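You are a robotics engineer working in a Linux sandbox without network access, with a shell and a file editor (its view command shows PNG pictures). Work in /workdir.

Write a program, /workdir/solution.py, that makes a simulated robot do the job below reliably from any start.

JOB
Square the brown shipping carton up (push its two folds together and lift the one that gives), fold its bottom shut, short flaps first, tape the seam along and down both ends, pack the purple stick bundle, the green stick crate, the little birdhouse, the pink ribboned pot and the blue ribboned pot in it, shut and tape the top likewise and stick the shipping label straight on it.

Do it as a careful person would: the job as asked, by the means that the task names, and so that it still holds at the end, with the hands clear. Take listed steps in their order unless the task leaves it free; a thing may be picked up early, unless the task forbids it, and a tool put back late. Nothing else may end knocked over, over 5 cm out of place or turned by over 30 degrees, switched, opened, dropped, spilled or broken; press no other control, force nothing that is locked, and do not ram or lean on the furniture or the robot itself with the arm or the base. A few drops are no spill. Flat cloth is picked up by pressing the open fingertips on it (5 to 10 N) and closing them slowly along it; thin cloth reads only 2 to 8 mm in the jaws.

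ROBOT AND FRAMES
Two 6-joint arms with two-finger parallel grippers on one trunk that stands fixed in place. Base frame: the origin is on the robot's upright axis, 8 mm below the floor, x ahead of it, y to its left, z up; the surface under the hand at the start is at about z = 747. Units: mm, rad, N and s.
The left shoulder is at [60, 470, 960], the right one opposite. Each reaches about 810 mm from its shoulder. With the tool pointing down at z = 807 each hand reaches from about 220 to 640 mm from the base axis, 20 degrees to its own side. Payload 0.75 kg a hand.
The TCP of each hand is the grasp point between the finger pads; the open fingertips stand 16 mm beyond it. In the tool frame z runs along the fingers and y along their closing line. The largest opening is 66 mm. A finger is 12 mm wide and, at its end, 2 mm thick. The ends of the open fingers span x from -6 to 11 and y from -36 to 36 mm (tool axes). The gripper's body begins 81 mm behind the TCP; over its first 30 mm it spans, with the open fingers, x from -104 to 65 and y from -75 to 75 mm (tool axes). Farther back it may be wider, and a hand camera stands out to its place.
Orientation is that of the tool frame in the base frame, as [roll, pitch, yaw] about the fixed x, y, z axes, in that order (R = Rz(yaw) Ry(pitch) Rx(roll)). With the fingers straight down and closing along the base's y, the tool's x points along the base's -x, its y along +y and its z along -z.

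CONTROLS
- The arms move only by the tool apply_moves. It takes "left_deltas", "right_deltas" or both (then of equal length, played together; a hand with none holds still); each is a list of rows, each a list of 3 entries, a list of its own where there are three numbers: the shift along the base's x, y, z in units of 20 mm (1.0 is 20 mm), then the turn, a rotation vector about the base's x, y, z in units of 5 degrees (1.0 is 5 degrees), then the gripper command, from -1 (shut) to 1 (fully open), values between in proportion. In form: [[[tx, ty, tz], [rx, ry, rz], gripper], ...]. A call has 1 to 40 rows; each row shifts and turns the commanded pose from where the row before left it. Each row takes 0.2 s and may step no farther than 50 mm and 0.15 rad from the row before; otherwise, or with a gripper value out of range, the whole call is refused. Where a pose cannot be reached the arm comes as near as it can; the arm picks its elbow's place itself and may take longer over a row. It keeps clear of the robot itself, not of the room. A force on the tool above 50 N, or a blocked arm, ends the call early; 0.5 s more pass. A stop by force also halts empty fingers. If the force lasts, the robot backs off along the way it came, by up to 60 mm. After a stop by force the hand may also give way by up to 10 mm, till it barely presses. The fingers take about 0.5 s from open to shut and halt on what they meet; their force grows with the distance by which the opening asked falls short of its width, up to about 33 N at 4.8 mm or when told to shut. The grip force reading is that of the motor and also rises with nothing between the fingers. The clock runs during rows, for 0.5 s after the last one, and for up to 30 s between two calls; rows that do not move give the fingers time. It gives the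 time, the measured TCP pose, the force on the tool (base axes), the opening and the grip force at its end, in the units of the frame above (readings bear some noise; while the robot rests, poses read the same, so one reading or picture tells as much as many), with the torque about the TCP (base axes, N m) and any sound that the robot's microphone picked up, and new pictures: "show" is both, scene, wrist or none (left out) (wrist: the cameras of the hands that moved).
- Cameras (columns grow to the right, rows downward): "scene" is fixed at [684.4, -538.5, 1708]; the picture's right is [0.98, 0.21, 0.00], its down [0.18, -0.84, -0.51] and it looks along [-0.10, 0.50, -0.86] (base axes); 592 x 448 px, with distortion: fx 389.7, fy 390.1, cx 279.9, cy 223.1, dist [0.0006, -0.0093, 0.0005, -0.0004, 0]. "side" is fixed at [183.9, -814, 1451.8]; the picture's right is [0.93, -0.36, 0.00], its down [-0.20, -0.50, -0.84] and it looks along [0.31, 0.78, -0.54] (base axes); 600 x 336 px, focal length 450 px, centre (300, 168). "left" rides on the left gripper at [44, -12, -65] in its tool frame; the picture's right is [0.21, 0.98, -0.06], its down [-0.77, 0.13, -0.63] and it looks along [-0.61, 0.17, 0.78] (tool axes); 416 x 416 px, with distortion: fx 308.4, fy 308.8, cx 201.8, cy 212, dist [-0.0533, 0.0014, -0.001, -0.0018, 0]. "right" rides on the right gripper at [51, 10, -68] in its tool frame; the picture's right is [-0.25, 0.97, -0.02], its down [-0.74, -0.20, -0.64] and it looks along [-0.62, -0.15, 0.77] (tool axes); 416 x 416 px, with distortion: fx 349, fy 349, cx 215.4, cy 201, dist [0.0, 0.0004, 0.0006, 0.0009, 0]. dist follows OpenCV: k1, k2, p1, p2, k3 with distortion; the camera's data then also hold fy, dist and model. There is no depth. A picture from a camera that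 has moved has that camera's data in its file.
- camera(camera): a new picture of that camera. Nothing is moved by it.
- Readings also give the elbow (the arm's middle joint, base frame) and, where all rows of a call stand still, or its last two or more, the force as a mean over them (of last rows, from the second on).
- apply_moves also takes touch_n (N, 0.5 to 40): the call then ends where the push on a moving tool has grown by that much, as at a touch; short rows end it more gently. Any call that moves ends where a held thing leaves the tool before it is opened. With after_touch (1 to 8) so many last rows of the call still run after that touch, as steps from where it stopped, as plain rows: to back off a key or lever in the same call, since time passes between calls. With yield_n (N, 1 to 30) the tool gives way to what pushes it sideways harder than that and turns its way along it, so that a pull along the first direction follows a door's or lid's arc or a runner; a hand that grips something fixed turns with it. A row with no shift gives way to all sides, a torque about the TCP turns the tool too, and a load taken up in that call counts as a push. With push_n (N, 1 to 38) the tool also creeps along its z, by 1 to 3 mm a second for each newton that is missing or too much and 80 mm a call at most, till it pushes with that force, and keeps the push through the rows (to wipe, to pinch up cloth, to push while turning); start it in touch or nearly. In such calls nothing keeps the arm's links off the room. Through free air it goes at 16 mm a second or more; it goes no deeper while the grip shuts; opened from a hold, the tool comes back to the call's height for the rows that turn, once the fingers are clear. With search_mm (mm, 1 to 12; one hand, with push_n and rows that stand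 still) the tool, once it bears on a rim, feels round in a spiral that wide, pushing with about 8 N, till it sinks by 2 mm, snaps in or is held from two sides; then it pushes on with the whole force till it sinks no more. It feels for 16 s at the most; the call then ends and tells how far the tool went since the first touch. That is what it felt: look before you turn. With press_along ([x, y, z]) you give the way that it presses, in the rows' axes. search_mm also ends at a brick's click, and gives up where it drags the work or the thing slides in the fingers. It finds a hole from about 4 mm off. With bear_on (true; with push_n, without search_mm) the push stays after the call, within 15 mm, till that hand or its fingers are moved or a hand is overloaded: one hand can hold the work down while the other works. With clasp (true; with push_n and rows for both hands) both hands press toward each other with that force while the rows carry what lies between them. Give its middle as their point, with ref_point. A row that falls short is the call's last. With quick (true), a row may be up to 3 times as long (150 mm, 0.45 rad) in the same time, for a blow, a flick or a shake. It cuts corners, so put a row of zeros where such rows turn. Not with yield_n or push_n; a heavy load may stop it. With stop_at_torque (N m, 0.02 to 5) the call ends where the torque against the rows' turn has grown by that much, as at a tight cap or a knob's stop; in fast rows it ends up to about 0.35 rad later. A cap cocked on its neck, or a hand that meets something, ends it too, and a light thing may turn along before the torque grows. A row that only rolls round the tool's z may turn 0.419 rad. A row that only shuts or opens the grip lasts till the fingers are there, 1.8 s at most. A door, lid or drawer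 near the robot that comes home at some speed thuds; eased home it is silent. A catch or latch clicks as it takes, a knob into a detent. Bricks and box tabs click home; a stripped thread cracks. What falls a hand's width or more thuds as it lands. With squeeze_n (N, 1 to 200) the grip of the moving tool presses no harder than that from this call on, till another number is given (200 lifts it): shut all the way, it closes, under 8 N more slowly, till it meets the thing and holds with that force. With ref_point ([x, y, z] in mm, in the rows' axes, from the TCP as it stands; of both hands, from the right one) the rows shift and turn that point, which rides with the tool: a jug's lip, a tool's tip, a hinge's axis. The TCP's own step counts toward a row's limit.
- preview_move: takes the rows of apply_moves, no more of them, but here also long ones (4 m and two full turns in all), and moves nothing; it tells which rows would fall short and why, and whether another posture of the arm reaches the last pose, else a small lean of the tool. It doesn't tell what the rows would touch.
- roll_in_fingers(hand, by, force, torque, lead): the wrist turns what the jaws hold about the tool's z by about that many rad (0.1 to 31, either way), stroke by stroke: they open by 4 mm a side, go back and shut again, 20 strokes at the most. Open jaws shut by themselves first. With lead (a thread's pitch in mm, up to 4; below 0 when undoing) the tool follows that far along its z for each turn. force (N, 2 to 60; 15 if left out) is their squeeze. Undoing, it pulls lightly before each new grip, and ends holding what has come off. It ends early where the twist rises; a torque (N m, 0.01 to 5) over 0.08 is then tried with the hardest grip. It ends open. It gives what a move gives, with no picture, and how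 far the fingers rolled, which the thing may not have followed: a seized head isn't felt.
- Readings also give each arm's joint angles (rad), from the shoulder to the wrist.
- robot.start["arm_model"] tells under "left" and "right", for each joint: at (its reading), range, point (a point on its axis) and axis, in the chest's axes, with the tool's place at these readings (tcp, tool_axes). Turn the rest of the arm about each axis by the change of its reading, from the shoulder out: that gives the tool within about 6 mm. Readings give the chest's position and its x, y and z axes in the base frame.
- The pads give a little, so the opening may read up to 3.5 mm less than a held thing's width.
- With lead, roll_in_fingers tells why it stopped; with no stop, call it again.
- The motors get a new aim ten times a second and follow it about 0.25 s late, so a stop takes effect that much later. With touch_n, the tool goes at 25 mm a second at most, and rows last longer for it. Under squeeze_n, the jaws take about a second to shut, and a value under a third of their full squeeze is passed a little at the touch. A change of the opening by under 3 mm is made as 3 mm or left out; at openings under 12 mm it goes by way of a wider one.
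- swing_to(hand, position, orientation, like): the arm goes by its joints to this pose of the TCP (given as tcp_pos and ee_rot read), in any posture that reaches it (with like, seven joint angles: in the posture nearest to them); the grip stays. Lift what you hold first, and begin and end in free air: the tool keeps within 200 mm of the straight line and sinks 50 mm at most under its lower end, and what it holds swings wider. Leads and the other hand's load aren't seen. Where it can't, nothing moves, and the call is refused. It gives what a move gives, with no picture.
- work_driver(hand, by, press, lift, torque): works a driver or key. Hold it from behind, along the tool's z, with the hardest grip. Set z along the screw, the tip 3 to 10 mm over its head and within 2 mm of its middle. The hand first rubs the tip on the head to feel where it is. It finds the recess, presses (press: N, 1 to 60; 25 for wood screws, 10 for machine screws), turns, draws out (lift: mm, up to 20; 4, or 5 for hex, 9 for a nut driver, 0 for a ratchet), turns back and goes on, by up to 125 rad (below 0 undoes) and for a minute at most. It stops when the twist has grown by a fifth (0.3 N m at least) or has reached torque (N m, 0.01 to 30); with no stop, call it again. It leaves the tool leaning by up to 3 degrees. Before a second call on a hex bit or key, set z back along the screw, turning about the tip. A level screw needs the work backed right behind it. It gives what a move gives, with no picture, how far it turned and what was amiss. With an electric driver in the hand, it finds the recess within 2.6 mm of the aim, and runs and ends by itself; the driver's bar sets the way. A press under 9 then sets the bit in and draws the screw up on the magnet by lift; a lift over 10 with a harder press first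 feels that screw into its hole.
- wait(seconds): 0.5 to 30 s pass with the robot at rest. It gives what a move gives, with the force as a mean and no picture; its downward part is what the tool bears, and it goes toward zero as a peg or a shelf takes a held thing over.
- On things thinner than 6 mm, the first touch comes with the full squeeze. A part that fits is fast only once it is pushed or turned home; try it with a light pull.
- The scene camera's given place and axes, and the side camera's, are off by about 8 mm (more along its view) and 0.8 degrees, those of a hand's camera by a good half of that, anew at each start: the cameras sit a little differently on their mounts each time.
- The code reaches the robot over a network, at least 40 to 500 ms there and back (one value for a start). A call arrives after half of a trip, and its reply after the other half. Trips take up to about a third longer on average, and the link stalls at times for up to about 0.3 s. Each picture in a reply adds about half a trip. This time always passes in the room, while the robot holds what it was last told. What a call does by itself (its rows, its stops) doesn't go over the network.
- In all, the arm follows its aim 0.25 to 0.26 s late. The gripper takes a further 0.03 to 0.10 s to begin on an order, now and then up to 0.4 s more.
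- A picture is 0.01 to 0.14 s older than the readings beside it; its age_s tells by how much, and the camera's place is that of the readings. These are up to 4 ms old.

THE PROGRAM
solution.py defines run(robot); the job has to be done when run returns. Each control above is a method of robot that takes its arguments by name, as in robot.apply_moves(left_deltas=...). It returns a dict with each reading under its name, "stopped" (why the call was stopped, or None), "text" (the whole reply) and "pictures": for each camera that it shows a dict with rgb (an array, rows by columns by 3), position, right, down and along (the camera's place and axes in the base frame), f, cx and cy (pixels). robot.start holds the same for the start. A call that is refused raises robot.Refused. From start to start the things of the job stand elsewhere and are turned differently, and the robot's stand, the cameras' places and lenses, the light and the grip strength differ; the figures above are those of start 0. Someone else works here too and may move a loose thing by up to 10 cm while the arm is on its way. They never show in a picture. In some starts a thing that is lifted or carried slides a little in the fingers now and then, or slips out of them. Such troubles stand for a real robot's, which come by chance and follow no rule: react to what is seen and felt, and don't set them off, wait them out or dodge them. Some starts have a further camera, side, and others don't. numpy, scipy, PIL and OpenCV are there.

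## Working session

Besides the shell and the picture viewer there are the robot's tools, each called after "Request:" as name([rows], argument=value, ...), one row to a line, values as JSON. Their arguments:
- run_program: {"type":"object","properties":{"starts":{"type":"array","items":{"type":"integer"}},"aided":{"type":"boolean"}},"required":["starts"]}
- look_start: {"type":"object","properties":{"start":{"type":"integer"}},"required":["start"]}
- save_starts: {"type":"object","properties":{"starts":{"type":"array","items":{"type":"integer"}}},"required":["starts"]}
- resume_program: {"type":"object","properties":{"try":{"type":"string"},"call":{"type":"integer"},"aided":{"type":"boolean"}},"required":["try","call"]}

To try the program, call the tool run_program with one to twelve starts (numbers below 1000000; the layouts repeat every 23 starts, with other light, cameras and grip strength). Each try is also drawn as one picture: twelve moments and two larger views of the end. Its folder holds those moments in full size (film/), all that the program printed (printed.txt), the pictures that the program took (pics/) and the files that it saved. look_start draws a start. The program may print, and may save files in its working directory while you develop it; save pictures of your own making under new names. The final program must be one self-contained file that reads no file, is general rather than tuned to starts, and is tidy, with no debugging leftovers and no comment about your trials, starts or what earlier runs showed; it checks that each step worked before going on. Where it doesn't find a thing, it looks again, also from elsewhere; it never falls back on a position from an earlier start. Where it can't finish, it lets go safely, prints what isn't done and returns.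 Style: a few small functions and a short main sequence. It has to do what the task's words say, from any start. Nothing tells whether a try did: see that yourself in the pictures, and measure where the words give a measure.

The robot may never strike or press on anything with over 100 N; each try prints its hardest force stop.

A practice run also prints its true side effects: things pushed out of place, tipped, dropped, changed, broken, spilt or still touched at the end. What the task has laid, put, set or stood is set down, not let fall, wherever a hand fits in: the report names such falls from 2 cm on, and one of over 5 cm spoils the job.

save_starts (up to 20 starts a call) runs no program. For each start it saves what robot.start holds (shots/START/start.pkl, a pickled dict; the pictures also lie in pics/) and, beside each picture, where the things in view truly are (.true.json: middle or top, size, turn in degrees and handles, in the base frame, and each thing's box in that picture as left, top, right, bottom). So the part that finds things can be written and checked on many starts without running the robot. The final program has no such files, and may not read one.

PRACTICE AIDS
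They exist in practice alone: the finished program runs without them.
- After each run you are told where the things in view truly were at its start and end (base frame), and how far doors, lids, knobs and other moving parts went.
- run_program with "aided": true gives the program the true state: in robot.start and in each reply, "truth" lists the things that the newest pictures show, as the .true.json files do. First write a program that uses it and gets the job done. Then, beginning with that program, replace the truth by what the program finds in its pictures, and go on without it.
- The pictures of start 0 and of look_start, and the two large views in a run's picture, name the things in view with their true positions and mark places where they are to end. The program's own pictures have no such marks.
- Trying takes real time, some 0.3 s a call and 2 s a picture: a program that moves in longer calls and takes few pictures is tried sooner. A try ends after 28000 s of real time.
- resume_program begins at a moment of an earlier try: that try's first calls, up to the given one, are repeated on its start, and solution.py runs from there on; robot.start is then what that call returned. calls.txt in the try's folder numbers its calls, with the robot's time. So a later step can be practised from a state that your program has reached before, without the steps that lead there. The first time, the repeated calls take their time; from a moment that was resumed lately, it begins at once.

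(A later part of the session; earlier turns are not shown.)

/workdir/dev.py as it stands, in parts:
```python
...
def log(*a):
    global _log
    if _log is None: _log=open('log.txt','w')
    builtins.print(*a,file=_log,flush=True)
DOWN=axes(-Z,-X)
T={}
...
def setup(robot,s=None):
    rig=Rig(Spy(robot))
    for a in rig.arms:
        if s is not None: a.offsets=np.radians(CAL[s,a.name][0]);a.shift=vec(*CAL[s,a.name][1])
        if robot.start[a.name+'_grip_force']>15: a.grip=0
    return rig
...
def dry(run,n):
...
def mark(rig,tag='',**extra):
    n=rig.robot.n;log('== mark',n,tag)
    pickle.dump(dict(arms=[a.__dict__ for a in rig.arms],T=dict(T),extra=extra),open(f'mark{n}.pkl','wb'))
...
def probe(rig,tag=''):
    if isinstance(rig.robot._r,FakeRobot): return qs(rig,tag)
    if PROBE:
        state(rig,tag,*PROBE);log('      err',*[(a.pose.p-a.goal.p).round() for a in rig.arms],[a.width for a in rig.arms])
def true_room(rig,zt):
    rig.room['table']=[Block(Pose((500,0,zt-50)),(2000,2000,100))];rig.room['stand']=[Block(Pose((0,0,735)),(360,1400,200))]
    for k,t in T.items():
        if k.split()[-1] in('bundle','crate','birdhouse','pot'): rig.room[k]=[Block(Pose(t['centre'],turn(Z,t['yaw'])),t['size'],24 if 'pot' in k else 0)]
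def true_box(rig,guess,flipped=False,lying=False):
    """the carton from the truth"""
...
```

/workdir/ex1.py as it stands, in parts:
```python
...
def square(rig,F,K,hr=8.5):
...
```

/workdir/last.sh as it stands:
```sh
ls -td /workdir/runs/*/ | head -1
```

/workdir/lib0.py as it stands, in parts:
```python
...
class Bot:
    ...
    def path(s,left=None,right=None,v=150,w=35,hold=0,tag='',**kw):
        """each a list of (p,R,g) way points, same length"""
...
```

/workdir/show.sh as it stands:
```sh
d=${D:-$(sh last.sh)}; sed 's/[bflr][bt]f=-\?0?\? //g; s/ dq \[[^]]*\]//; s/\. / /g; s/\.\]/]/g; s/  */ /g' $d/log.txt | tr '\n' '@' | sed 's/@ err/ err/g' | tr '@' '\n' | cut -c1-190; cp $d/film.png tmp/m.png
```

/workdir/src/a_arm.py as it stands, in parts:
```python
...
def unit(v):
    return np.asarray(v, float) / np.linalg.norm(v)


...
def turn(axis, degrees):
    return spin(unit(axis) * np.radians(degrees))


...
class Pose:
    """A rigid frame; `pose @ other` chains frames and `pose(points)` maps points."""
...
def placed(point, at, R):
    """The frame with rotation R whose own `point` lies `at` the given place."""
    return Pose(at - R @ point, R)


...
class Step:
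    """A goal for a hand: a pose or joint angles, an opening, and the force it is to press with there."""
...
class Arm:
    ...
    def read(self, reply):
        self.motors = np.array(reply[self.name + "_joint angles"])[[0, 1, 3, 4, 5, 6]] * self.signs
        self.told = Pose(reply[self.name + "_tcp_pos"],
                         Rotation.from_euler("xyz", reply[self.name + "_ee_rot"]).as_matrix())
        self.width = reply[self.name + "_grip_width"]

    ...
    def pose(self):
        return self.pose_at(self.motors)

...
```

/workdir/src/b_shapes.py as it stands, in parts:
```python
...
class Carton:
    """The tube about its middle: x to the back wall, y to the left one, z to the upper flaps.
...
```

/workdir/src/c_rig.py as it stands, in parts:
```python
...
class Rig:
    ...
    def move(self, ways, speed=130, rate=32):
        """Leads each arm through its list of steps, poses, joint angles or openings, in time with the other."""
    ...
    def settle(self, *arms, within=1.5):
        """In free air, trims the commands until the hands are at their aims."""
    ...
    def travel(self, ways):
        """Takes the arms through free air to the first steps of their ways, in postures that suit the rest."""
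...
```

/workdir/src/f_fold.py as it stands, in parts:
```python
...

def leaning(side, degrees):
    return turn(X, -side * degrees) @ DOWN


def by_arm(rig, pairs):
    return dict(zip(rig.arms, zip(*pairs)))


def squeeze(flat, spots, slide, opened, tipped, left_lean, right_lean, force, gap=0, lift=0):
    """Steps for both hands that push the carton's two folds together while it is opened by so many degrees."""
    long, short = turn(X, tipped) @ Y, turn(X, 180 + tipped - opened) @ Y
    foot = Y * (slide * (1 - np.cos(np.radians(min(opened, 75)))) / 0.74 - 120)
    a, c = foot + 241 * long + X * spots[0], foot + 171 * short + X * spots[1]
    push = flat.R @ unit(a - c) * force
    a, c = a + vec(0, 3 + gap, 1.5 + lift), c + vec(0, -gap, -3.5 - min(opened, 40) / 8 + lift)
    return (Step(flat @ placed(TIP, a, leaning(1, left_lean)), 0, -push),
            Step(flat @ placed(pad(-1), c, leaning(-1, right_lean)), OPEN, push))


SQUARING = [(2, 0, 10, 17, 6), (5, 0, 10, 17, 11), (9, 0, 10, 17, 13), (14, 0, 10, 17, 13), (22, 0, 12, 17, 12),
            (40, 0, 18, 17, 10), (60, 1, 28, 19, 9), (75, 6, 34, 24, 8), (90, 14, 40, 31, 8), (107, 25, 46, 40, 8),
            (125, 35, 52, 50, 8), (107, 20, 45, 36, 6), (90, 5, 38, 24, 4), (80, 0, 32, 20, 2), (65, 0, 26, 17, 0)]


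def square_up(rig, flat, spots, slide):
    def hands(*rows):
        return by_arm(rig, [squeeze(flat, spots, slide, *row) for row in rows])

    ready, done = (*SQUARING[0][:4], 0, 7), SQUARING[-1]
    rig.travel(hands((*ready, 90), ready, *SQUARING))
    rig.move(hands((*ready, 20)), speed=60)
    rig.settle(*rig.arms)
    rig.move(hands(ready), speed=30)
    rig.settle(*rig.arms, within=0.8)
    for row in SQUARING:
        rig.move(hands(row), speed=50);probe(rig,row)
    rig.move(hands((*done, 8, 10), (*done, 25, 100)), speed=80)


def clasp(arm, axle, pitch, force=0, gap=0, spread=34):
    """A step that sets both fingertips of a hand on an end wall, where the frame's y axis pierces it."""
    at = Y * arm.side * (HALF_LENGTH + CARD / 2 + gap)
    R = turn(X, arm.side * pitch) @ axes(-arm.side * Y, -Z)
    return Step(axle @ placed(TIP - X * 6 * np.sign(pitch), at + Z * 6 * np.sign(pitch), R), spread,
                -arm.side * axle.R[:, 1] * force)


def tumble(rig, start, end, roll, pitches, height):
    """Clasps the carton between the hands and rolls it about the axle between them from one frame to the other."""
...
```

```bash
cd /workdir && sh show.sh
```

```text
## 16 (2, 0, 10, 17, 6) [427, 82, 738] -95.0 0 bw=178 lw=2 err [-1 -3 4] [-1 2 1] [0.0, 66.0]
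## 18 (5, 0, 10, 17, 11) [428, 81, 739] -95.0 1 bw=178 lw=2 err [ 1 -4 4] [-4 2 -2] [0.0, 66.0]
## 20 (9, 0, 10, 17, 13) [428, 81, 742] -95.0 2 bw=178 lw=2 err [ 2 -3 4] [-2 2 -2] [0.0, 66.0]
## 22 (14, 0, 10, 17, 13) [429, 80, 746] -95.0 4 bw=178 lw=2 err [ 2 -2 3] [-2 1 -2] [0.0, 66.0]
## 24 (22, 0, 12, 17, 12) [431, 77, 752] -95.0 7 bw=178 lw=2 err [ 5 -1 4] [-1 -2 -2] [0.0, 66.0]
## 26 (40, 0, 18, 17, 10) [433, 72, 765] -95.0 14 bw=178 lw=2 err [ 9 11 3] [ 3 -10 -1] [0.0, 66.0]
## 28 (60, 1, 28, 19, 9) [441, 65, 778] -96.0 20 bw=178 lw=2 err [20 32 -2] [ 8 -19 3] [0.0, 66.0]
## 30 (75, 6, 34, 24, 8) [446, 56, 789] -96.0 21 bw=178 lw=2 err [ 27 50 -13] [ 13 -25 6] [0.0, 66.0]
!! STOP call 31 stopped in row 4 (left hand): the force on the tool passed its limit at 50 N (the readings are from after the stop); the commanded pose is now the measured one
## 32 (90, 14, 40, 31, 8) [448, 65, 750] -97.0 5 bw=178 lw=2 err [0 0 0] [0 0 0] [0.0, 66.0]
## 34 (107, 25, 46, 40, 8) [447, 64, 737] -97.0 0 lbf=-1 btf=1 bw=178 lw=2 err [ -5 -11 10] [-6 7 -0] [0.0, 66.0]
## 36 (125, 35, 52, 50, 8) [447, 64, 737] -97.0 0 lbf=-1 btf=1 bw=178 lw=2 err [ -5 -11 9] [-5 8 1] [0.0, 66.0]
## 38 (107, 20, 45, 36, 6) [447, 64, 737] -97.0 0 lbf=-1 btf=1 bw=178 lw=2 err [-2 -7 7] [-4 7 2] [0.0, 66.0]
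## 40 (90, 5, 38, 24, 4) [447, 64, 737] -97.0 0 lbf=-1 btf=1 bw=178 lw=2 err [ 1 -5 6] [-3 5 1] [0.0, 66.0]
## 42 (80, 0, 32, 20, 2) [449, 63, 737] -97.0 0 lbf=-1 bw=178 lw=2 err [ 3 -5 9] [-2 5 -0] [0.0, 66.0]
## 44 (65, 0, 26, 17, 0) [452, 81, 737] -98.0 0 lbf=-1 bw=178 lw=2 err [ 5 -6 9] [-0 1 -0] [0.0, 66.0]
## 46 free [452, 82, 737] -98.0 0 lbf=-1 bw=178 lw=2
== mark 46 
 box moved [23.3 15.4 -2.7] res 82.0 yaw -8 [440.6 -3.2 822 ] shear 88 [ 0.2 -1 0.5 0 ]
## 58 clasp [452, 82, 737] -98.0 0 lbf=-1 bw=178 lw=2 err [ -4 -12 5] [-1 9 3] [34.6, 33.7]
## 60 carry [452, 82, 737] -98.0 0 lbf=-1 bw=178 lw=2 err [ -8 -13 5] [-6 9 4] [34.6, 33.7]
## 62 carry [452, 82, 737] -98.0 0 lbf=-1 bw=178 lw=2 err [-5 -9 1] [-4 7 2] [34.6, 33.7]
## 64 carry [452, 82, 737] -98.0 0 lbf=-1 bw=178 lw=2 err [-5 -9 4] [-5 8 2] [34.6, 33.7]
## 66 carry [452, 82, 737] -98.0 0 lbf=-1 bw=178 lw=2 err [-4 -7 4] [-6 8 3] [34.6, 33.7]
## 68 carry [452, 82, 737] -98.0 0 lbf=-1 bw=178 lw=2 err [-4 -8 5] [-6 9 2] [34.6, 33.7]
## 70 carry [452, 82, 737] -98.0 0 lbf=-1 bw=178 lw=2 err [-5 -8 4] [-6 10 2] [34.6, 33.7]
## 72 carry [452, 82, 737] -98.0 0 lbf=-1 bw=178 lw=2 err [-4 -7 4] [-6 9 2] [34.6, 33.7]
## 74 carry [452, 82, 737] -98.0 0 lbf=-1 bw=178 lw=2 err [-3 -6 4] [-8 10 2] [34.6, 33.7]
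## 76 carry [452, 82, 737] -98.0 0 lbf=-1 bw=178 lw=2 err [-2 -5 5] [-7 10 2] [34.6, 33.7]
## 78 carry [452, 82, 737] -98.0 0 lbf=-1 bw=178 lw=2 err [-3 -5 4] [-8 11 3] [34.6, 33.7]
## 80 carry [452, 82, 737] -98.0 0 lbf=-1 bw=178 lw=2 err [-1 -4 4] [-8 11 3] [34.6, 33.7]
## 82 carry [452, 82, 737] -98.0 0 lbf=-1 bw=178 lw=2 err [-2 -3 3] [-8 11 3] [34.6, 33.7]
## 84 carry [452, 82, 737] -98.0 0 lbf=-1 bw=178 lw=2 err [-1 -5 4] [-9 10 3] [34.6, 33.7]
 box moved [ 29.6 17.7 -21.7] res 184.5 yaw -7 [434.6 -2.3 871 ] shear 88 [ 0.2 -1 0.5 0 ]
== mark 88 
```

```bash
cd /workdir && for t in 006 007 008 009 010 011 020; do echo == $t; f=runs/${t}_start19/log.txt; [ -f $f ] || f=runs/${t}_start19/printed.txt; sed 's/[bflr][bt]f=-\?0?\? //g; s/ dq \[[^]]*\]//; s/  */ /g' $f | head -17 | tail -13 | cut -c1-130; done | head -90
```

```text
== 006
 4 down left [436.8 185.7 765.8] err [ 1.5 -0.9 5. ] w 66.0 F [-10.5, 7.0, 11.1]
 4 down right [ 403.1 -199.7 767.4] err [ 1.7 -0. 1.4] w 66.0 F [-5.7, -2.9, 5.1]
 5 push left [437.3 185.6 764.7] err [2.8 6.9 3.9] w 66.0 F [-21.9, 19.2, 16.7]
 5 push right [ 401. -191.6 765. ] err [-1.1 0.2 -0.9] w 66.0 F [-9.0, -5.6, 6.2]
## 5 [426, 81, 737] -95.0 0 bw=178 lw=2
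 6 push left [437.6 184.5 764.4] err [ 3.8 13.9 3.6] w 66.0 F [-24.9, 27.1, 21.3]
 6 push right [ 401.9 -184.4 765.4] err [-1. -0.7 -0.6] w 66.0 F [-8.2, -6.8, 5.4]
## 6 [426, 82, 737] -95.0 0 bw=178 lw=2
!! STOP call 7 stopped in row 2 (left hand): the force on the tool passed its limit at 50 N (the readings are from after the stop)
 7 push left [437.8 184.9 764.5] err [0. 0. 0.] w 66.0 F [1.6, -0.2, 6.0]
 7 push right [ 403.2 -176.7 765.2] err [0. 0. 0.] w 65.3 F [-3.1, 0.0, 0.4]
## 7 [427, 90, 737] -95.0 0 bw=178 lw=2
## 10 [427, 90, 737] -95.0 0 bw=178 lw=2
== 007
 5 down left [434.1 180.2 765.9] err [-0.6 -0.4 5. ] w 66.0 F [0.5, 1.5, 13.3]
 5 down right [ 402.6 -197.2 768.8] err [1.1 2.5 0.9] w 66.0 F [-5.9, -3.9, 7.0]
 6 push left [434.1 180.2 765.9] err [-0.6 -0.4 5. ] w 66.0 F [0.3, 1.5, 14.1]
 6 push right [ 403.3 -189.6 769. ] err [1.2 2.1 1.1] w 66.0 F [-8.4, -6.6, 4.8]
## 6 [426, 81, 737] -95.0 0 bw=178 lw=2
 7 push left [434.1 180.2 765.9] err [-0.6 -0.4 5. ] w 66.0 F [0.4, 1.6, 13.9]
 7 push right [ 403.8 -182.3 767.9] err [ 0.9 1.5 -0. ] w 66.0 F [-10.3, -6.2, 4.9]
## 7 [426, 85, 737] -95.0 0 bw=178 lw=2
 8 push left [434.1 180.2 765.9] err [-0.6 -0.4 5. ] w 66.0 F [1.3, 1.5, 12.7]
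 8 push right [ 406.4 -177.7 768.1] err [ 2.9 -1.9 0.2] w 66.0 F [-9.2, -10.9, 6.7]
## 8 [427, 89, 737] -95.0 0 bw=178 lw=2
## 11 [427, 89, 737] -95.0 0 bw=178 lw=2
 12 3 right [ 404.9 -177.4 773.4] err [ 1.3 -2.8 -3.1] w 66.0 F [-0.9, -5.4, -10.2]
== 008
 12 18 right [ 401.6 -208. 755.5] err [ 0.8 -1. -0.4] w 0.0 F [-10.8, -7.7, 4.7]
2.0 [426.0, 88.0, 737.0] 0 [439.8 213. 755.2] [-5.9, 4.6, 5.8]
 14 24 right [ 404.2 -206. 755.8] err [ 2.8 -5. -0.1] w 0.0 F [-11.4, -12.7, 6.5]
2.0 [428.0, 90.0, 737.0] 0 [440.6 214.4 755.1] [-6.2, 7.8, 5.5]
 16 30 right [ 404.8 -203.6 755.1] err [ 3. -8.5 -0.8] w 0.0 F [-11.3, -16.4, 9.2]
2.0 [429.0, 92.0, 737.0] 0 [442.6 216.4 755.4] [-4.9, 8.1, 8.7]
 18 36 right [ 407.9 -202.4 755.4] err [ 5.6 -13.3 -0.5] w 0.0 F [-12.1, -24.5, 13.1]
2.0 [430.0, 93.0, 737.0] 0 [443.1 217.3 755.3] [-5.1, 10.1, 10.8]
 20 42 right [ 411. -199.8 755.4] err [ 8.1 -16.7 -0.5] w 0.0 F [-11.4, -27.6, 14.7]
2.0 [432.0, 96.0, 737.0] 0 [444.9 220.7 755.1] [-5.8, 12.3, 11.3]
 22 46 right [ 411.9 -198.2 755.1] err [ 8.6 -19. -0.8] w 0.0 F [-12.3, -29.3, 15.3]
2.0 [433.0, 98.0, 737.0] 0 [445.9 222.3 755. ] [-4.5, 14.9, 12.2]
## 24 [433, 98, 737] -94.0 0 bw=178 lw=2 rw=2
== 009
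 11 h 3 8.5 right [ 400.7 -187.6 767.5] err [-1.8 -0.5 -1.6] w 66.0 F [2.6, 2.6, 1.4]
 13 9 left [436.3 171.9 770.1] err [2.4 0.3 2. ] w 66.0 F [-12.7, 9.0, 2.8]
 13 9 right [ 404.3 -182.7 771.6] err [ 1.4 -0.6 2.5] w 66.0 F [-9.7, -7.3, 4.5]
2.0 [426.0, 81.0, 737.0] 0
 15 16 left [439.1 172.1 769.6] err [5.8 7.5 1.5] w 66.0 F [-11.9, 15.4, 3.8]
 15 16 right [ 407.9 -181.7 771.2] err [ 4.3 -6.5 2.1] w 66.0 F [-12.0, -13.7, 5.9]
2.0 [429.0, 81.0, 737.0] 0
 17 20 left [440.6 171. 769.2] err [ 7.6 10.3 1. ] w 66.0 F [-12.8, 18.2, 4.1]
 17 20 right [ 407.6 -182.3 773.1] err [ 3.7 -11.1 -4. ] w 66.0 F [-1.3, -9.0, -11.0]
2.0 [429.0, 81.0, 738.0] 0
 19 26 left [442.6 171.2 769. ] err [10.2 16.5 0.8] w 66.0 F [-13.9, 24.0, 6.3]
 19 26 right [ 408.9 -182.1 774.4] err [ 4.4 -16.9 -4.6] w 66.0 F [-7.8, -18.4, -2.1]
3.3 [431.0, 81.0, 737.0] 0
== 010
 11 h 3 8.5 right [ 402. -185.6 769.2] err [-0.6 1.6 0.3] w 66.0 F [-7.0, -6.3, 3.0]
 13 16 2 left [437. 173.9 766.1] err [ 3.7 9.2 -2.2] w 66.0 F [-13.3, 17.6, 5.5]
 13 16 2 right [ 406.1 -179.5 771.3] err [ 2.5 -4.4 2.4] w 66.0 F [-11.8, -15.7, 6.7]
2.0 [428.0, 84.0, 737.0] 0
 15 20 5 left [437.9 173.7 766.2] err [ 4.9 13. -2.2] w 66.0 F [-13.0, 19.3, 6.2]
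 15 20 5 right [ 406.3 -179.5 774.2] err [ 2.3 -9. -3.7] w 66.0 F [-1.2, -10.8, -9.9]
2.1 [429.0, 83.0, 738.0] 1
 17 24 7 left [440.3 173. 765.7] err [ 7.7 16.3 -2.7] w 66.0 F [-13.7, 23.1, 7.5]
 17 24 7 right [ 408.5 -178.6 780. ] err [ 4.1 -12.7 -3.8] w 66.0 F [-1.4, -14.3, -10.4]
5.1 [431.0, 83.0, 737.0] 0
 19 24 9 left [440.2 173.2 765.6] err [ 7.5 16.5 -2.8] w 66.0 F [-11.9, 22.0, 7.3]
 19 24 9 right [ 409.1 -178. 785.8] err [ 4.7 -12.9 -3.9] w 66.0 F [-2.2, -15.1, -9.2]
7.1 [431.0, 83.0, 737.0] 0
== 011
 11 h 3 8.5 right [ 400.7 -187.6 767.5] err [-1.8 -0.5 -1.6] w 66.0 F [2.6, 2.6, 1.4]
 13 16 2 left [439.6 171.6 770.3] err [6.3 6.9 2.1] w 66.0 F [-13.3, 14.5, 4.7]
 13 16 2 right [ 407.6 -181.9 770.8] err [ 4. -6.8 1.8] w 66.0 F [-10.7, -13.8, 5.8]
2.0 [429.0, 81.0, 737.0] 0
 15 24 5 left [441.4 170.9 768.8] err [ 8.8 14.2 0.7] w 66.0 F [-13.8, 21.8, 5.8]
 15 24 5 right [ 408.8 -181.4 772.9] err [ 4.5 -14.8 -5.1] w 66.0 F [-2.7, -14.0, -7.6]
2.8 [431.0, 81.0, 737.0] 0
 17 30 9 left [444.3 171.1 768.3] err [12.2 20.4 0.2] w 66.0 F [-13.7, 27.1, 6.8]
 17 30 9 right [ 410.3 -179.7 781.5] err [ 5.3 -20.6 -8.3] w 66.0 F [-2.4, -18.6, -8.4]
5.9 [433.0, 81.0, 737.0] 0
 19 32 14 left [445.4 171. 768.4] err [13.5 22.2 0.3] w 66.0 F [-13.8, 29.0, 9.9]
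 19 32 14 right [ 413.4 -177.4 798. ] err [ 8. -23.2 -6.5] w 66.0 F [-1.9, -21.0, -7.2]
11.5 [435.0, 81.0, 737.0] 0
== 020
 9 ready right [ 402. -190.8 768.9] err [-0.2 0.1 -0.5] w 66.0 F [-2.6, -1.5, 6.0]
## 11 14 [429, 80, 737] -95.0 0 bw=168 lw=12
## 13 over [417, -4, 810] -94.0 36 bw=53 lw=127 rw=127
 13 left [429.3 105.3 886.9] err [ 1.3 1. -0.6] w 0.0 F [-2.2, 2.8, -8.1]
 13 right [413.2 -90.2 947.6] err [ 2. -1.5 3.5] w 66.0 F [2.9, 1.0, 3.2]
```

```bash
cd /workdir && cat > solution.py <<'E'
import sys; sys.path.insert(0,'/workdir')
from dev import *
def run(robot):
    rig=setup(robot,19);L,R=rig.arms;c=T['carton'];zt=c['foot_top_z'][0];true_room(rig,zt)
    A=leaning(1,27);B=turn(X,-22)@turn(Z,90)@DOWN;C=turn(X,-22)@turn(Z,-90)@DOWN;D=turn(X,-10)@turn(Z,90)@DOWN
    for nm,RL,hs in(('A',A,(6,7.5,9,10.5,12,13.5)),('B',B,(9,10.5)),('D',D,(9,10.5)),('C',C,(9,10.5))):
      first=True
      for h in hs:
        c=T['carton'];F=Pose((*c['centre'][:2],zt),turn(Z,c['yaw']+90))
        def at(gap,zl,zr,f=0,dl=0,dr=0): return {L:[Step(F@placed(TIP,vec(0,124+gap,zl),RL),0,F.R@vec(0,-f,-dl))],R:[Step(F@placed(pad(-1),vec(0,-291-gap,zr),leaning(-1,15)),66,F.R@vec(0,f,-dr))]}
        if first:
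            if nm!='A': rig.move(at(9,100,100))
            rig.travel(at(9,100,100));first=False
        rig.move(at(9,12,12));rig.settle(L,R);rig.move(at(9,-1,-1,0,3,3),speed=20)
        zl,zr=L.pose(TIP)[2]-zt,R.pose(pad(-1))[2]-zt
        rig.move(at(9,zl,zr+h,0,1.5),speed=20);rig.settle(R,within=.7);out=[]
        rig.move(at(0,zl,zr+h,0,1.5),speed=20);rig.move(at(0,zl,zr+h,4,1.5),speed=20);got=(L.pose(TIP)[2]-zt-zl,R.pose(pad(-1))[2]-zt-zr)
        for f in(7,10,13,16,20):
            rig.move(at(0,zl,zr+h+16,f,1.5),speed=20);rig.robot.camera(camera='side');out.append(T['left wall']['now'])
            if out[-1]>5: break
        log(nm,h,'touch',vec(zl,zr),'got',vec(*got),out,T['carton']['centre'],T['carton']['tilt'],(F.inv(L.pose(TIP))-F.inv(R.pose(pad(-1)))))
        rig.move(at(0,zl,zr+h,4,1.5),speed=20);rig.move(at(9,zl+3,zr+h),speed=20);rig.robot.camera(camera='side')
if __name__=='__main__': dry(run,19)
E
python3 solution.py | tail -3
```

```text
D 9 touch [-1. -1.] got [0. 9.] [2.0, 2.0, 2.0, 2.0, 2.0] [426.0, 81.0, 737.0] 0 [  0. 415. -25.]
D 10.5 touch [-1. -1.] got [-0.  10.5] [2.0, 2.0, 2.0, 2.0, 2.0] [426.0, 81.0, 737.0] 0 [ -0.  415.  -26.5]
Traceback (most recent call last):
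  File "/workdir/solution.py", line 23, in <module>
    if __name__=='__main__': dry(run,19)
                             ~~~^^^^^^^^
  File "/workdir/dev.py", line 60, in dry
    try: run(FakeRobot(n))
         ~~~^^^^^^^^^^^^^^
  File "/workdir/solution.py", line 12, in run
    if nm!='A': rig.move(at(9,100,100))
                ~~~~~~~~^^^^^^^^^^^^^^^
  File "/workdir/src/c_rig.py", line 38, in move
    tracks[arm] += arm.leg(tracks[arm][-1], step, max(1, int(np.ceil(seconds / ROW_SECONDS - 0.01))))
                   ~~~~~~~^^^^^^^^^^^^^^^^^^^^^^^^^^^^^^^^^^^^^^^^^^^^^^^^^^^^^^^^^^^^^^^^^^^^^^^^^^^
  File "/workdir/src/a_arm.py", line 217, in leg
    raise Trouble(f"the {self.name} arm cannot reach {np.round(step.to.p)}")
dev.Trouble: the left arm cannot reach [438. 219. 850.]
```

```bash
cd /workdir && sed -i "s/if nm!='A': rig.move(at(9,100,100))/if nm!='A': rig.go(L,L.goal+Z*100)/" solution.py && python3 solution.py | tail -1
```

```text
(no output)
```

Request:
run_program(starts=[19], aided=true)

```text
start 19: the program ran to its end; ended at 219 s after 269 calls; force stops 1, the hardest at 50 N; side effects: none; picture: runs/042_start19/film.png
truly, at the start (base frame, mm): brown shipping carton middle [426.0, 81.0, 737.0], turned -95.0 degrees; purple stick bundle middle [285.0, 307.0, 747.0], turned -72.0 degrees; brown shipping carton inside top [381.0, 85.0, 824.0], turned -95.0 degrees; green stick crate middle [371.0, 316.0, 751.0], turned -141.0 degrees; little birdhouse middle [620.0, -34.0, 766.0], turned -118.0 degrees; pink ribboned pot middle [599.0, 199.0, 766.0], turned 133.0 degrees; blue ribboned pot middle [535.0, 296.0, 766.0], turned -168.0 degrees; shipping label middle [673.0, -326.0, 811.0], turned -99.0 degrees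; brown shipping carton back wall middle [411.0, -88.0, 747.0], turned to 178.0 degrees (shut 90.0, open 0.0); brown shipping carton back bottom flap middle [318.0, -80.0, 747.0], turned to 0.0 degrees (shut 90.0, open 0.0); brown shipping carton back top flap middle [505.0, -96.0, 747.0], turned to 0.0 degrees (shut 90.0, open 0.0); red tape gun middle [426.0, -342.0, 764.0], turned 0.0 degrees; brown shipping carton front bottom flap middle [332.0, 89.0, 737.0], turned to 0.0 degrees (shut 90.0, open 0.0); brown shipping carton front top flap middle [519.0, 74.0, 737.0], turned to 0.0 degrees (shut 90.0, open 0.0); brown shipping carton left wall middle [428.0, 116.0, 744.0], turned to 2.0 degrees (shut 90.0, open 0.0); brown shipping carton left bottom flap middle [339.0, 124.0, 744.0], turned to 0.0 degrees (shut 90.0, open 0.0)
truly, at the end (base frame, mm): brown shipping carton middle [389.0, -44.0, 737.0], turned -78.0 degrees; purple stick bundle middle [285.0, 307.0, 747.0], turned -72.0 degrees; brown shipping carton inside top [345.0, -53.0, 824.0], turned -78.0 degrees; green stick crate middle [371.0, 316.0, 751.0], turned -141.0 degrees; little birdhouse middle [620.0, -34.0, 766.0], turned -118.0 degrees; pink ribboned pot middle [599.0, 199.0, 766.0], turned 133.0 degrees; blue ribboned pot middle [535.0, 296.0, 766.0], turned -168.0 degrees; shipping label middle [673.0, -326.0, 811.0], turned -99.0 degrees; brown shipping carton back wall middle [424.0, -210.0, 747.0], turned to 178.0 degrees (shut 90.0, open 0.0); red tape gun middle [490.0, -369.0, 764.0], turned -5.0 degrees; brown shipping carton left wall middle [382.0, -9.0, 744.0], turned to 2.0 degrees (shut 90.0, open 0.0); brown shipping carton back bottom flap middle [332.0, -229.0, 747.0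], turned to 0.0 degrees (shut 90.0, open 0.0); brown shipping carton back top flap middle [516.0, -191.0, 747.0], turned to 0.0 degrees (shut 90.0, open 0.0); brown shipping carton left top flap middle [470.0, 9.0, 744.0], turned to 0.0 degrees (shut 90.0, open 0.0); brown shipping carton left bottom flap middle [294.0, -28.0, 744.0], turned to 0.0 degrees (shut 90.0, open 0.0); brown shipping carton front top flap middle [481.0, -24.0, 737.0], turned to 0.0 degrees (shut 90.0, open 0.0)
truly, parts that move: brown shipping carton back wall turns from 90 (shut) to 0 (open) degrees: 178 at the start, 171.8 to 178 on the way, 178 at the end; brown shipping carton back bottom flap turns from 90 (shut) to 0 (open) degrees: 0 at the start, 0 to 0 on the way, 0 at the end; brown shipping carton back top flap turns from 90 (shut) to 0 (open) degrees: 0 at the start, 0 to 0 on the way, 0 at the end; brown shipping carton front bottom flap turns from 90 (shut) to 0 (open) degrees: 0 at the start, 0 to 0.2 on the way, 0.2 at the end; brown shipping carton front top flap turns from 90 (shut) to 0 (open) degrees: 0 at the start, 0 to 0 on the way, 0 at the end; brown shipping carton left wall turns from 90 (shut) to 0 (open) degrees: 2 at the start, 2 to 8.2 on the way, 2 at the end; brown shipping carton left bottom flap turns from 90 (shut) to 0 (open) degrees: 0 at the start, 0 to 0 on the way, 0 at the end; brown shipping carton left top flap turns from 90 (shut) to 0 (open) degrees: 0 at the start, 0 to 0 on the way, 0 at the end
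```

```bash
cd /workdir && sh show.sh
```

```text
A 6 touch [ 1.2 -0.1] got [2.1 8.3] [2.0, 2.5, 7.2] [427.0, 83.0, 737.0] 0 [ 0.1 407.8 -20.5]
A 7.5 touch [ 0.8 -0.3] got [0.9 9.1] [2.0, 2.9, 6.9] [424.0, 74.0, 737.0] 0 [ 0.2 408 -21.9]
A 9 touch [ 1.3 -0 ] got [-0.9 10.8] [2.0, 2.0, 2.0, 2.0, 2.0] [421.0, 55.0, 738.0] 1 [ -3.7 365.6 -28.5]
A 10.5 touch [1 7.7] got [ 0.2 11.8] [2.0, 2.0, 2.0, 2.0, 2.0] [405.0, 10.0, 737.0] 0 [ -7.9 370.3 -37.4]
A 12 touch [ 0.2 -0.5] got [ 0.6 13.2] [2.0, 2.0, 2.0, 2.0, 2.0] [401.0, -7.0, 738.0] 0 [ -8.8 371 -28.8]
A 13.5 touch [ 0.4 -0.1] got [ 0.4 17.4] [2.0, 2.0, 2.0, 2.0, 2.0] [393.0, -27.0, 738.0] 0 [ -6.9 374.1 -30.6]
!! STOP call 158 stopped in row 1 (left hand): the force on the tool passed its limit at 50 N (the readings are from after the stop); the commanded pose is now the measured one
B 9 touch [ 0.4 -0.2] got [ 0.9 10.8] [2.0, 2.0, 2.0, 2.0, 2.0] [392.0, -33.0, 737.0] 0 [ 1.3 374.4 -16.9]
B 10.5 touch [ 1.3 -0.7] got [-0 10.3] [2.0, 7.6] [390.0, -37.0, 737.0] 0 [ 1.1 415.4 -25 ]
D 9 touch [ 0.5 -0.4] got [ 0.5 10.6] [2.1, 7.1] [390.0, -38.0, 737.0] 0 [ 1 415.4 -24.9]
D 10.5 touch [0.4 0.2] got [-0.4 10.2] [2.0, 3.5, 7.8] [391.0, -40.0, 737.0] 0 [ -1.1 415 -27.6]
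C 9 touch [3.4 1 ] got [1.1 9 ] [2.0, 2.0, 2.7, 8.2] [392.0, -39.0, 738.0] 0 [ -1.5 408.5 -23.3]
C 10.5 touch [2.9 0.1] got [ 0.7 12.4] [2.0, 2.0, 2.0, 2.0, 2.0] [391.0, -42.0, 737.0] 0 [ -1.6 372.4 -19.4]
```

```bash
cd /workdir && cat > solution.py <<'E'
import sys; sys.path.insert(0,'/workdir')
from dev import *
def run(robot):
    rig=setup(robot,19);L,R=rig.arms;c=T['carton'];zt=c['foot_top_z'][0];true_room(rig,zt)
    side=lambda s,l:turn(X,-s*l)@turn(Z,90*s)@DOWN
    first=True
    for ll,lr,hs in((14,0,(2,5,7,9)),(14,10,(2,5,7,9)),(14,-8,(2,6)),(3,3,(2,7.5)),(14,3,(10.5,))):
      for h in hs:
        c=T['carton'];F=Pose((*c['centre'][:2],zt),turn(Z,c['yaw']+90));E=vec(10,0,16)
        def at(gap,zl,zr,f=0,dl=0,dr=0): return {L:[Step(F@placed(E,vec(0,120+gap,zl),side(1,ll)),16,F.R@vec(0,-f,-dl))],R:[Step(F@placed(E,vec(0,-290-gap,zr),side(-1,lr)),16,F.R@vec(0,f,-dr))]}
        if first: rig.travel(at(9,100,100));first=False
        rig.move(at(9,12,12));rig.settle(L,R);rig.move(at(9,1,-1,0,3,3),speed=20)
        zl,zr=L.pose(E)[2]-zt,R.pose(E)[2]-zt
        rig.move(at(9,zl,zr+h,0,1.5),speed=20);rig.settle(R,within=.7);out=[]
        rig.move(at(0,zl,zr+h,0,1.5),speed=20);rig.move(at(0,zl,zr+h,4,1.5),speed=20);got=(L.pose(E)[2]-zt-zl,R.pose(E)[2]-zt-zr)
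        for f in(7,10,13,16,20):
            s=rig.move(at(0,zl,zr+h+16,f,1.5),speed=20);rig.robot.camera(camera='side');out.append(T['left wall']['now'])
            if out[-1]>5 or s: break
        log(ll,lr,h,'touch',vec(zl,zr),'got',vec(*got),out,T['carton']['centre'],T['carton']['tilt'],(F.inv(L.pose(E))-F.inv(R.pose(E))))
        rig.move(at(0,zl,zr+h,4,1.5),speed=20);rig.move(at(9,zl+3,zr+h),speed=20);rig.robot.camera(camera='side')
if __name__=='__main__': dry(run,19)
E
python3 solution.py | tail -2
```

```text
14 3 10.5 touch [ 1. -1.] got [ 0.  10.5] [2.0, 2.0, 2.0, 2.0, 2.0] [426.0, 81.0, 737.0] 0 [ -0.  410.  -24.5]
```

Request:
run_program(starts=[19], aided=true)

```text
start 19: the program ran to its end; ended at 231 s after 305 calls; force stops 0; side effects: pc carton back is still touched; picture: runs/043_start19/film.png
truly, at the start (base frame, mm): brown shipping carton middle [426.0, 81.0, 737.0], turned -95.0 degrees; purple stick bundle middle [285.0, 307.0, 747.0], turned -72.0 degrees; brown shipping carton inside top [381.0, 85.0, 824.0], turned -95.0 degrees; green stick crate middle [371.0, 316.0, 751.0], turned -141.0 degrees; little birdhouse middle [620.0, -34.0, 766.0], turned -118.0 degrees; pink ribboned pot middle [599.0, 199.0, 766.0], turned 133.0 degrees; blue ribboned pot middle [535.0, 296.0, 766.0], turned -168.0 degrees; shipping label middle [673.0, -326.0, 811.0], turned -99.0 degrees; brown shipping carton back wall middle [411.0, -88.0, 747.0], turned to 178.0 degrees (shut 90.0, open 0.0); brown shipping carton back bottom flap middle [318.0, -80.0, 747.0], turned to 0.0 degrees (shut 90.0, open 0.0); brown shipping carton back top flap middle [505.0, -96.0, 747.0], turned to 0.0 degrees (shut 90.0, open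 0.0); red tape gun middle [426.0, -342.0, 764.0], turned 0.0 degrees; brown shipping carton front bottom flap middle [332.0, 89.0, 737.0], turned to 0.0 degrees (shut 90.0, open 0.0); brown shipping carton front top flap middle [519.0, 74.0, 737.0], turned to 0.0 degrees (shut 90.0, open 0.0); brown shipping carton left wall middle [428.0, 116.0, 744.0], turned to 2.0 degrees (shut 90.0, open 0.0); brown shipping carton left bottom flap middle [339.0, 124.0, 744.0], turned to 0.0 degrees (shut 90.0, open 0.0)
truly, at the end (base frame, mm): brown shipping carton middle [417.0, -28.0, 741.0], turned -86.0 degrees; purple stick bundle middle [285.0, 307.0, 747.0], turned -72.0 degrees; brown shipping carton inside top [373.0, -34.0, 828.0], turned -86.0 degrees; green stick crate middle [371.0, 316.0, 751.0], turned -141.0 degrees; little birdhouse middle [620.0, -34.0, 766.0], turned -118.0 degrees; pink ribboned pot middle [599.0, 199.0, 766.0], turned 133.0 degrees; blue ribboned pot middle [535.0, 296.0, 766.0], turned -168.0 degrees; shipping label middle [673.0, -326.0, 811.0], turned -99.0 degrees; red tape gun middle [437.0, -378.0, 764.0], turned -6.0 degrees; brown shipping carton back wall middle [427.0, -198.0, 745.0], turned to 178.0 degrees (shut 90.0, open 0.0); brown shipping carton back bottom flap middle [334.0, -204.0, 745.0], turned to 0.0 degrees (shut 90.0, open 0.0); brown shipping carton back top flap middle [521.0, -192.0, 745.0], turned to 0.0 degrees (shut 90.0, open 0.0); brown shipping carton left wall middle [415.0, 7.0, 749.0], turned to 2.0 degrees (shut 90.0, open 0.0); brown shipping carton left bottom flap middle [325.0, 1.0, 749.0], turned to 0.0 degrees (shut 90.0, open 0.0); brown shipping carton left top flap middle [505.0, 12.0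, 749.0], turned to 0.0 degrees (shut 90.0, open 0.0); brown shipping carton front bottom flap middle [323.0, -34.0, 742.0], turned to 0.3 degrees (shut 90.0, open 0.0)
truly, parts that move: brown shipping carton back wall turns from 90 (shut) to 0 (open) degrees: 178 at the start, 172.5 to 178 on the way, 178 at the end; brown shipping carton back bottom flap turns from 90 (shut) to 0 (open) degrees: 0 at the start, 0 to 0 on the way, 0 at the end; brown shipping carton back top flap turns from 90 (shut) to 0 (open) degrees: 0 at the start, 0 to 0 on the way, 0 at the end; brown shipping carton front bottom flap turns from 90 (shut) to 0 (open) degrees: 0 at the start, 0 to 0.3 on the way, 0.3 at the end; brown shipping carton front top flap turns from 90 (shut) to 0 (open) degrees: 0 at the start, 0 to 0.1 on the way, 0.1 at the end; brown shipping carton left wall turns from 90 (shut) to 0 (open) degrees: 2 at the start, 2 to 7.5 on the way, 2 at the end; brown shipping carton left bottom flap turns from 90 (shut) to 0 (open) degrees: 0 at the start, 0 to 0 on the way, 0 at the end; brown shipping carton left top flap turns from 90 (shut) to 0 (open) degrees: 0 at the start, 0 to 0 on the way, 0 at the end
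```

```bash
cd /workdir && sh show.sh
```

```text
14 0 2 touch [ 3.4 -0.4] got [1.3 3.8] [2.0, 2.0, 2.0, 2.0, 2.0] [427.0, 83.0, 741.0] 2 [ -1.2 406.9 -13 ]
14 0 5 touch [ 3.6 -0.8] got [0.3 5.1] [2.0, 2.0, 2.0, 7.4] [424.0, 74.0, 737.0] 0 [ 0 406.4 -17.2]
14 0 7 touch [ 3 -1] got [2.1 7.6] [2.0, 2.0, 5.9] [425.0, 75.0, 738.0] 0 [ 1.4 405.4 -16.8]
14 0 9 touch [ 3.3 -0.5] got [ 1.7 11.1] [2.0, 2.0, 2.0, 2.0, 6.8] [428.0, 77.0, 737.0] 0 [ -1.6 404.6 -20.9]
14 10 2 touch [3.7 1.6] got [0.6 1.8] [2.0, 2.0, 2.0, 2.0, 2.0] [429.0, 77.0, 742.0] 2 [ -0.4 405.1 -16.4]
14 10 5 touch [2.7 1.2] got [1.1 8 ] [2.4, 4.9, 7.0] [428.0, 79.0, 737.0] 0 [ -0.4 404.8 -20.5]
14 10 7 touch [3.4 1.8] got [1.1 7 ] [2.0, 2.0, 7.5] [430.0, 81.0, 737.0] 0 [ -1 405.3 -21.7]
14 10 9 touch [3.6 1.9] got [-0.4 9.3] [2.0, 2.0, 2.0, 2.0, 2.0] [428.0, 61.0, 738.0] 1 [ -3.6 358.2 -28.5]
14 -8 2 touch [3.7 6.9] got [0.8 1.7] [2.0, 2.0, 2.0, 2.0, 2.0] [421.0, 19.0, 739.0] 1 [ -7.5 353.8 -26.7]
14 -8 6 touch [ 4 -0.8] got [0.1 5.7] [2.0, 2.0, 2.0, 2.0, 2.0] [412.0, 10.0, 742.0] 2 [ -3.5 407.1 -17.6]
3 3 2 touch [ 2.1 -0.2] got [0.6 4.7] [2.0, 2.0, 2.0, 6.6] [411.0, 10.0, 737.0] 0 [ -1 406.3 -15.8]
3 3 7.5 touch [ 0.7 -0 ] got [-0.3 11.8] [2.0, 2.0, 2.0, 2.8, 6.7] [414.0, 12.0, 737.0] 0 [ 0.3 405.4 -24.6]
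14 3 10.5 touch [ 2.7 -0.2] got [ 0.7 13.6] [2.0, 2.0, 2.0, 2.0, 2.0] [413.0, -9.0, 740.0] 1 [ -5.5 358.9 -22.3]
```

```bash
cd /workdir && python3 - <<'E'
s=open('src/f_fold.py').read()
i=s.index('def leaning');j=s.index('def clasp')
s=s[:i]+'''def by_arm(rig, pairs):
    return dict(zip(rig.arms, zip(*pairs)))


NAIL = vec(8, 0, 16)
FLAT, AJAR = (2, 0, 17), (27, 0, 17)
SQUARING = [(40, 0, 17, 11), (60, 1, 18, 9), (75, 6, 24, 8), (90, 14, 30, 8), (107, 25, 36, 8), (128, 37, 44, 8),
            (107, 23, 38, 5), (92, 12, 33, 3), (80, 6, 28, 1), (68, 3, 22, 0)]


def squeeze(flat, plan, opened, tipped, lean, force, gap=0, lifts=(0, 0)):
    """Steps for both hands that push the carton's two folds together while it is opened by so many degrees."""
    *spots, slide = plan
    foot = Y * (slide * (1 - np.cos(np.radians(min(opened, 75)))) / 0.74 - 120) + Z * CARD
    left = foot + turn(X, tipped) @ Y * 240 + X * spots[0]
    right = foot - turn(X, tipped - opened) @ Y * 170 + X * spots[1]
    push = flat.R @ unit(left - right) * force
    return [Step(flat @ placed(NAIL, fold + vec(0, side * gap, lift), turn(X, -side * tilt) @ turn(Z, 90 * side) @ DOWN),
                 16, -side * push) for side, fold, tilt, lift in zip((1, -1), (left, right), (lean, 8), lifts)]


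def break_open(rig, flat, plan, height):
    """Pushes the folds together and lifts the right one; tells whether the carton gave.

    It gives only if the fingertips bear on the creases themselves, so their heights are taken from the table."""
    def hands(*row):
        return by_arm(rig, [squeeze(flat, plan, *row)])

    def nails():
        return np.array([flat.inv(arm.pose(NAIL)) for arm in rig.arms])

    rig.travel(by_arm(rig, [squeeze(flat, plan, *row) for row in [(*FLAT, 0, 9, (100, 100)), (*FLAT, 0), *SQUARING]]))
    rig.move(hands(*FLAT, 0, 9, (12, 6)), speed=90)
    rig.settle(*rig.arms)
    rig.move({arm: [Step(way[0].to, None, -3 * Z)] for arm, way in hands(*FLAT, 0, 9, (-4, -12)).items()}, speed=25)
    wanted = nails()[:, 2] + (0.3, height)
    lifts = wanted - (CARD, CARD + 6)
    for _ in range(4):
        rig.move(hands(*FLAT, 0, 9, lifts), speed=25)
        rig.move(hands(*FLAT, 3, 0, lifts), speed=25)
        miss = nails()[:, 2] - wanted;log('miss',miss,wanted)
        if np.abs(miss).max() < 0.9:
            break
        lifts -= miss
    rig.move(hands(*FLAT, 8, 0, lifts))
    flat_span = np.linalg.norm(np.diff(nails(), axis=0));log('span',flat_span)
    if flat_span > 398:
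        for row in ((5, 0, 17, 12), (8, 0, 17, 18), (15, 0, 17, 16), (*AJAR, 13)):
            rig.move(hands(*row, 0, lifts), speed=30);probe(rig,row)
        log('span',np.linalg.norm(np.diff(nails(), axis=0)))
        if 6 < flat_span - np.linalg.norm(np.diff(nails(), axis=0)) < 24:
            return True
    rig.move(hands(*FLAT, 4, 0, lifts), speed=50)
    rig.move(hands(*FLAT, 0, 12, (5, 5)))
    rig.move(hands(*FLAT, 0, 12, (100, 100)))
    return False


def square_up(rig, flat, plan):
    """Opens the carton well past square, so that it springs back to about square."""
    last = SQUARING[-1]
    for row in [*SQUARING, (*last, 12, (10, 10)), (*last, 30, (110, 60))]:
        rig.move(by_arm(rig, [squeeze(flat, plan, *row)]), speed=60);probe(rig,row)


'''+s[j:]
open('src/f_fold.py','w').write(s)
E
cat > solution.py <<'E'
import sys; sys.path.insert(0,'/workdir')
from dev import *
def run(robot):
    rig=setup(robot,19);L,R=rig.arms;c=T['carton'];zt=c['foot_top_z'][0];F=Pose((*c['centre'][:2],zt),turn(Z,c['yaw']+90));true_room(rig,zt)
    if not break_open(rig,F,(0,0,-85),7): return
    square_up(rig,F,(0,0,-85));mark(rig)
    b=true_box(rig,Carton(F@Pose((0,-100,87),turn(Y,-90)),12))
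    goal=Pose((405,-20,zt+136),turn(Z,15))
    A=Pose((0,0,25),turn(Y,90))
    tumble(rig,b.pose@A,goal@A,90,(30,0),zt+260);b=true_box(rig,Carton(goal));mark(rig,b=b,zt=zt)
if __name__=='__main__': dry(run,19)
E
python3 solution.py | cut -c1-150 | head -22
```

```text
miss [-0.  -0.1] [-0.2  4.4]
span 409.9218691462603
   q (5, 0, 17, 12) [-28.  38. 100. -24.  40. -95.] [ 34.  30. 108.  11.  36. 120.]
   q (8, 0, 17, 18) [-28.  38. 100. -24.  40. -96.] [ 34.  29. 108.  11.  37. 120.]
   q (15, 0, 17, 16) [-28.  38. 100. -24.  40. -96.] [ 34.  27. 108.  10.  40. 121.]
   q (27, 0, 17, 13) [-29.  38.  99. -23.  40. -97.] [ 34.  23. 106.   9.  45. 123.]
span 398.74425686820604
   q (40, 0, 17, 11) [ -31.   39.   97.  -22.   41. -100.] [ 35.  19. 103.   8.  52. 125.]
   q (60, 1, 18, 9) [ -34.   40.   94.  -23.   42. -103.] [ 36.  17.  98.   8.  58. 127.]
   q (75, 6, 24, 8) [-35.  39.  93. -31.  42. -99.] [ 36.  16.  97.   8.  60. 127.]
   q (90, 14, 30, 8) [-34.  35.  94. -38.  44. -92.] [ 38.  18.  93.   7.  62. 130.]
   q (107, 25, 36, 8) [-33.  32.  94. -44.  47. -90.] [ 40.  20.  90.   7.  64. 132.]
   q (128, 37, 44, 8) [-34.  30.  93. -52.  50. -87.] [ 42.  24.  84.   7.  66. 134.]
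   q (107, 23, 38, 5) [-32.  32.  96. -48.  47. -85.] [ 40.  21.  88.   7.  64. 132.]
   q (92, 12, 33, 3) [-32.  36.  96. -45.  43. -86.] [ 39.  19.  91.   7.  63. 131.]
   q (80, 6, 28, 1) [-34.  39.  94. -38.  41. -91.] [ 38.  18.  94.   7.  62. 129.]
   q (68, 3, 22, 0) [-34.  40.  94. -29.  41. -99.] [ 36.  17.  97.   8.  60. 127.]
   q (68, 3, 22, 0, 12, (10, 10)) [-33.  38.  95. -28.  42. -98.] [ 35.  15.  99.   8.  61. 126.]
   q (68, 3, 22, 0, 30, (110, 60)) [ -31.   25.   94.  -23.   55. -104.] [ 33.  10.  96.   7.  69. 125.]
== mark 22 
   q clasp [-26.  35. 108. -84.  55. 134.] [  25.   28.  125.  102.   49. -149.]
   q carry [-26.  14. 102. -67.  61. 102.] [  25.    3.  118.   75.   50. -108.]
```

Request:
run_program(starts=[19], aided=true)

```text
start 19: the program ran to its end; ended at 78 s after 89 calls; force stops 0; side effects: none; picture: runs/044_start19/film.png
truly, at the start (base frame, mm): brown shipping carton middle [426.0, 81.0, 737.0], turned -95.0 degrees; purple stick bundle middle [285.0, 307.0, 747.0], turned -72.0 degrees; brown shipping carton inside top [381.0, 85.0, 824.0], turned -95.0 degrees; green stick crate middle [371.0, 316.0, 751.0], turned -141.0 degrees; little birdhouse middle [620.0, -34.0, 766.0], turned -118.0 degrees; pink ribboned pot middle [599.0, 199.0, 766.0], turned 133.0 degrees; blue ribboned pot middle [535.0, 296.0, 766.0], turned -168.0 degrees; shipping label middle [673.0, -326.0, 811.0], turned -99.0 degrees; brown shipping carton back wall middle [411.0, -88.0, 747.0], turned to 178.0 degrees (shut 90.0, open 0.0); brown shipping carton back bottom flap middle [318.0, -80.0, 747.0], turned to 0.0 degrees (shut 90.0, open 0.0); brown shipping carton back top flap middle [505.0, -96.0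, 747.0], turned to 0.0 degrees (shut 90.0, open 0.0); red tape gun middle [426.0, -342.0, 764.0], turned 0.0 degrees; brown shipping carton front bottom flap middle [332.0, 89.0, 737.0], turned to 0.0 degrees (shut 90.0, open 0.0); brown shipping carton front top flap middle [519.0, 74.0, 737.0], turned to 0.0 degrees (shut 90.0, open 0.0); brown shipping carton left wall middle [428.0, 116.0, 744.0], turned to 2.0 degrees (shut 90.0, open 0.0); brown shipping carton left bottom flap middle [339.0, 124.0, 744.0], turned to 0.0 degrees (shut 90.0, open 0.0)
truly, at the end (base frame, mm): brown shipping carton middle [430.0, 106.0, 737.0], turned -108.0 degrees; purple stick bundle middle [285.0, 307.0, 747.0], turned -72.0 degrees; brown shipping carton inside top [388.0, 120.0, 824.0], turned -108.0 degrees; green stick crate middle [371.0, 316.0, 751.0], turned -141.0 degrees; little birdhouse middle [620.0, -34.0, 766.0], turned -118.0 degrees; pink ribboned pot middle [603.0, 203.0, 766.0], turned 135.0 degrees; blue ribboned pot middle [535.0, 296.0, 766.0], turned -168.0 degrees; shipping label middle [673.0, -326.0, 811.0], turned -99.0 degrees; brown shipping carton left bottom flap middle [363.0, 192.0, 800.0], turned to 0.2 degrees (shut 90.0, open 0.0); brown shipping carton back bottom flap middle [303.0, 20.0, 859.0], turned to 1.3 degrees (shut 90.0, open 0.0); brown shipping carton left wall middle [449.0, 164.0, 800.0], turned to 44.5 degrees (shut 90.0, open 0.0); brown shipping carton back top flap middle [482.0, -38.0, 860.0], turned to 0.1 degrees (shut 90.0, open 0.0); brown shipping carton back wall middle [392.0, -9.0, 860.0], turned to 135.5 degrees (shut 90.0, open 0.0); brown shipping carton front bottom flap middle [341.0, 135.0, 738.0], turned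 to 1.1 degrees (shut 90.0, open 0.0); brown shipping carton left top flap middle [534.0, 136.0, 800.0], turned to 0.0 degrees (shut 90.0, open 0.0); red tape gun middle [426.0, -342.0, 764.0], turned 0.0 degrees
truly, parts that move: brown shipping carton back wall turns from 90 (shut) to 0 (open) degrees: 178 at the start, 46.5 to 178 on the way, 135.5 at the end; brown shipping carton back bottom flap turns from 90 (shut) to 0 (open) degrees: 0 at the start, 0 to 1.3 on the way, 1.3 at the end; brown shipping carton back top flap turns from 90 (shut) to 0 (open) degrees: 0 at the start, 0 to 0.1 on the way, 0.1 at the end; brown shipping carton front bottom flap turns from 90 (shut) to 0 (open) degrees: 0 at the start, 0 to 1.1 on the way, 1.1 at the end; brown shipping carton front top flap turns from 90 (shut) to 0 (open) degrees: 0 at the start, 0 to 0 on the way, 0 at the end; brown shipping carton left wall turns from 90 (shut) to 0 (open) degrees: 2 at the start, 2 to 133.5 on the way, 44.5 at the end; brown shipping carton left bottom flap turns from 90 (shut) to 0 (open) degrees: 0 at the start, 0 to 0.2 on the way, 0.2 at the end; brown shipping carton left top flap turns from 90 (shut) to 0 (open) degrees: 0 at the start, 0 to 0 on the way, 0 at the end
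```

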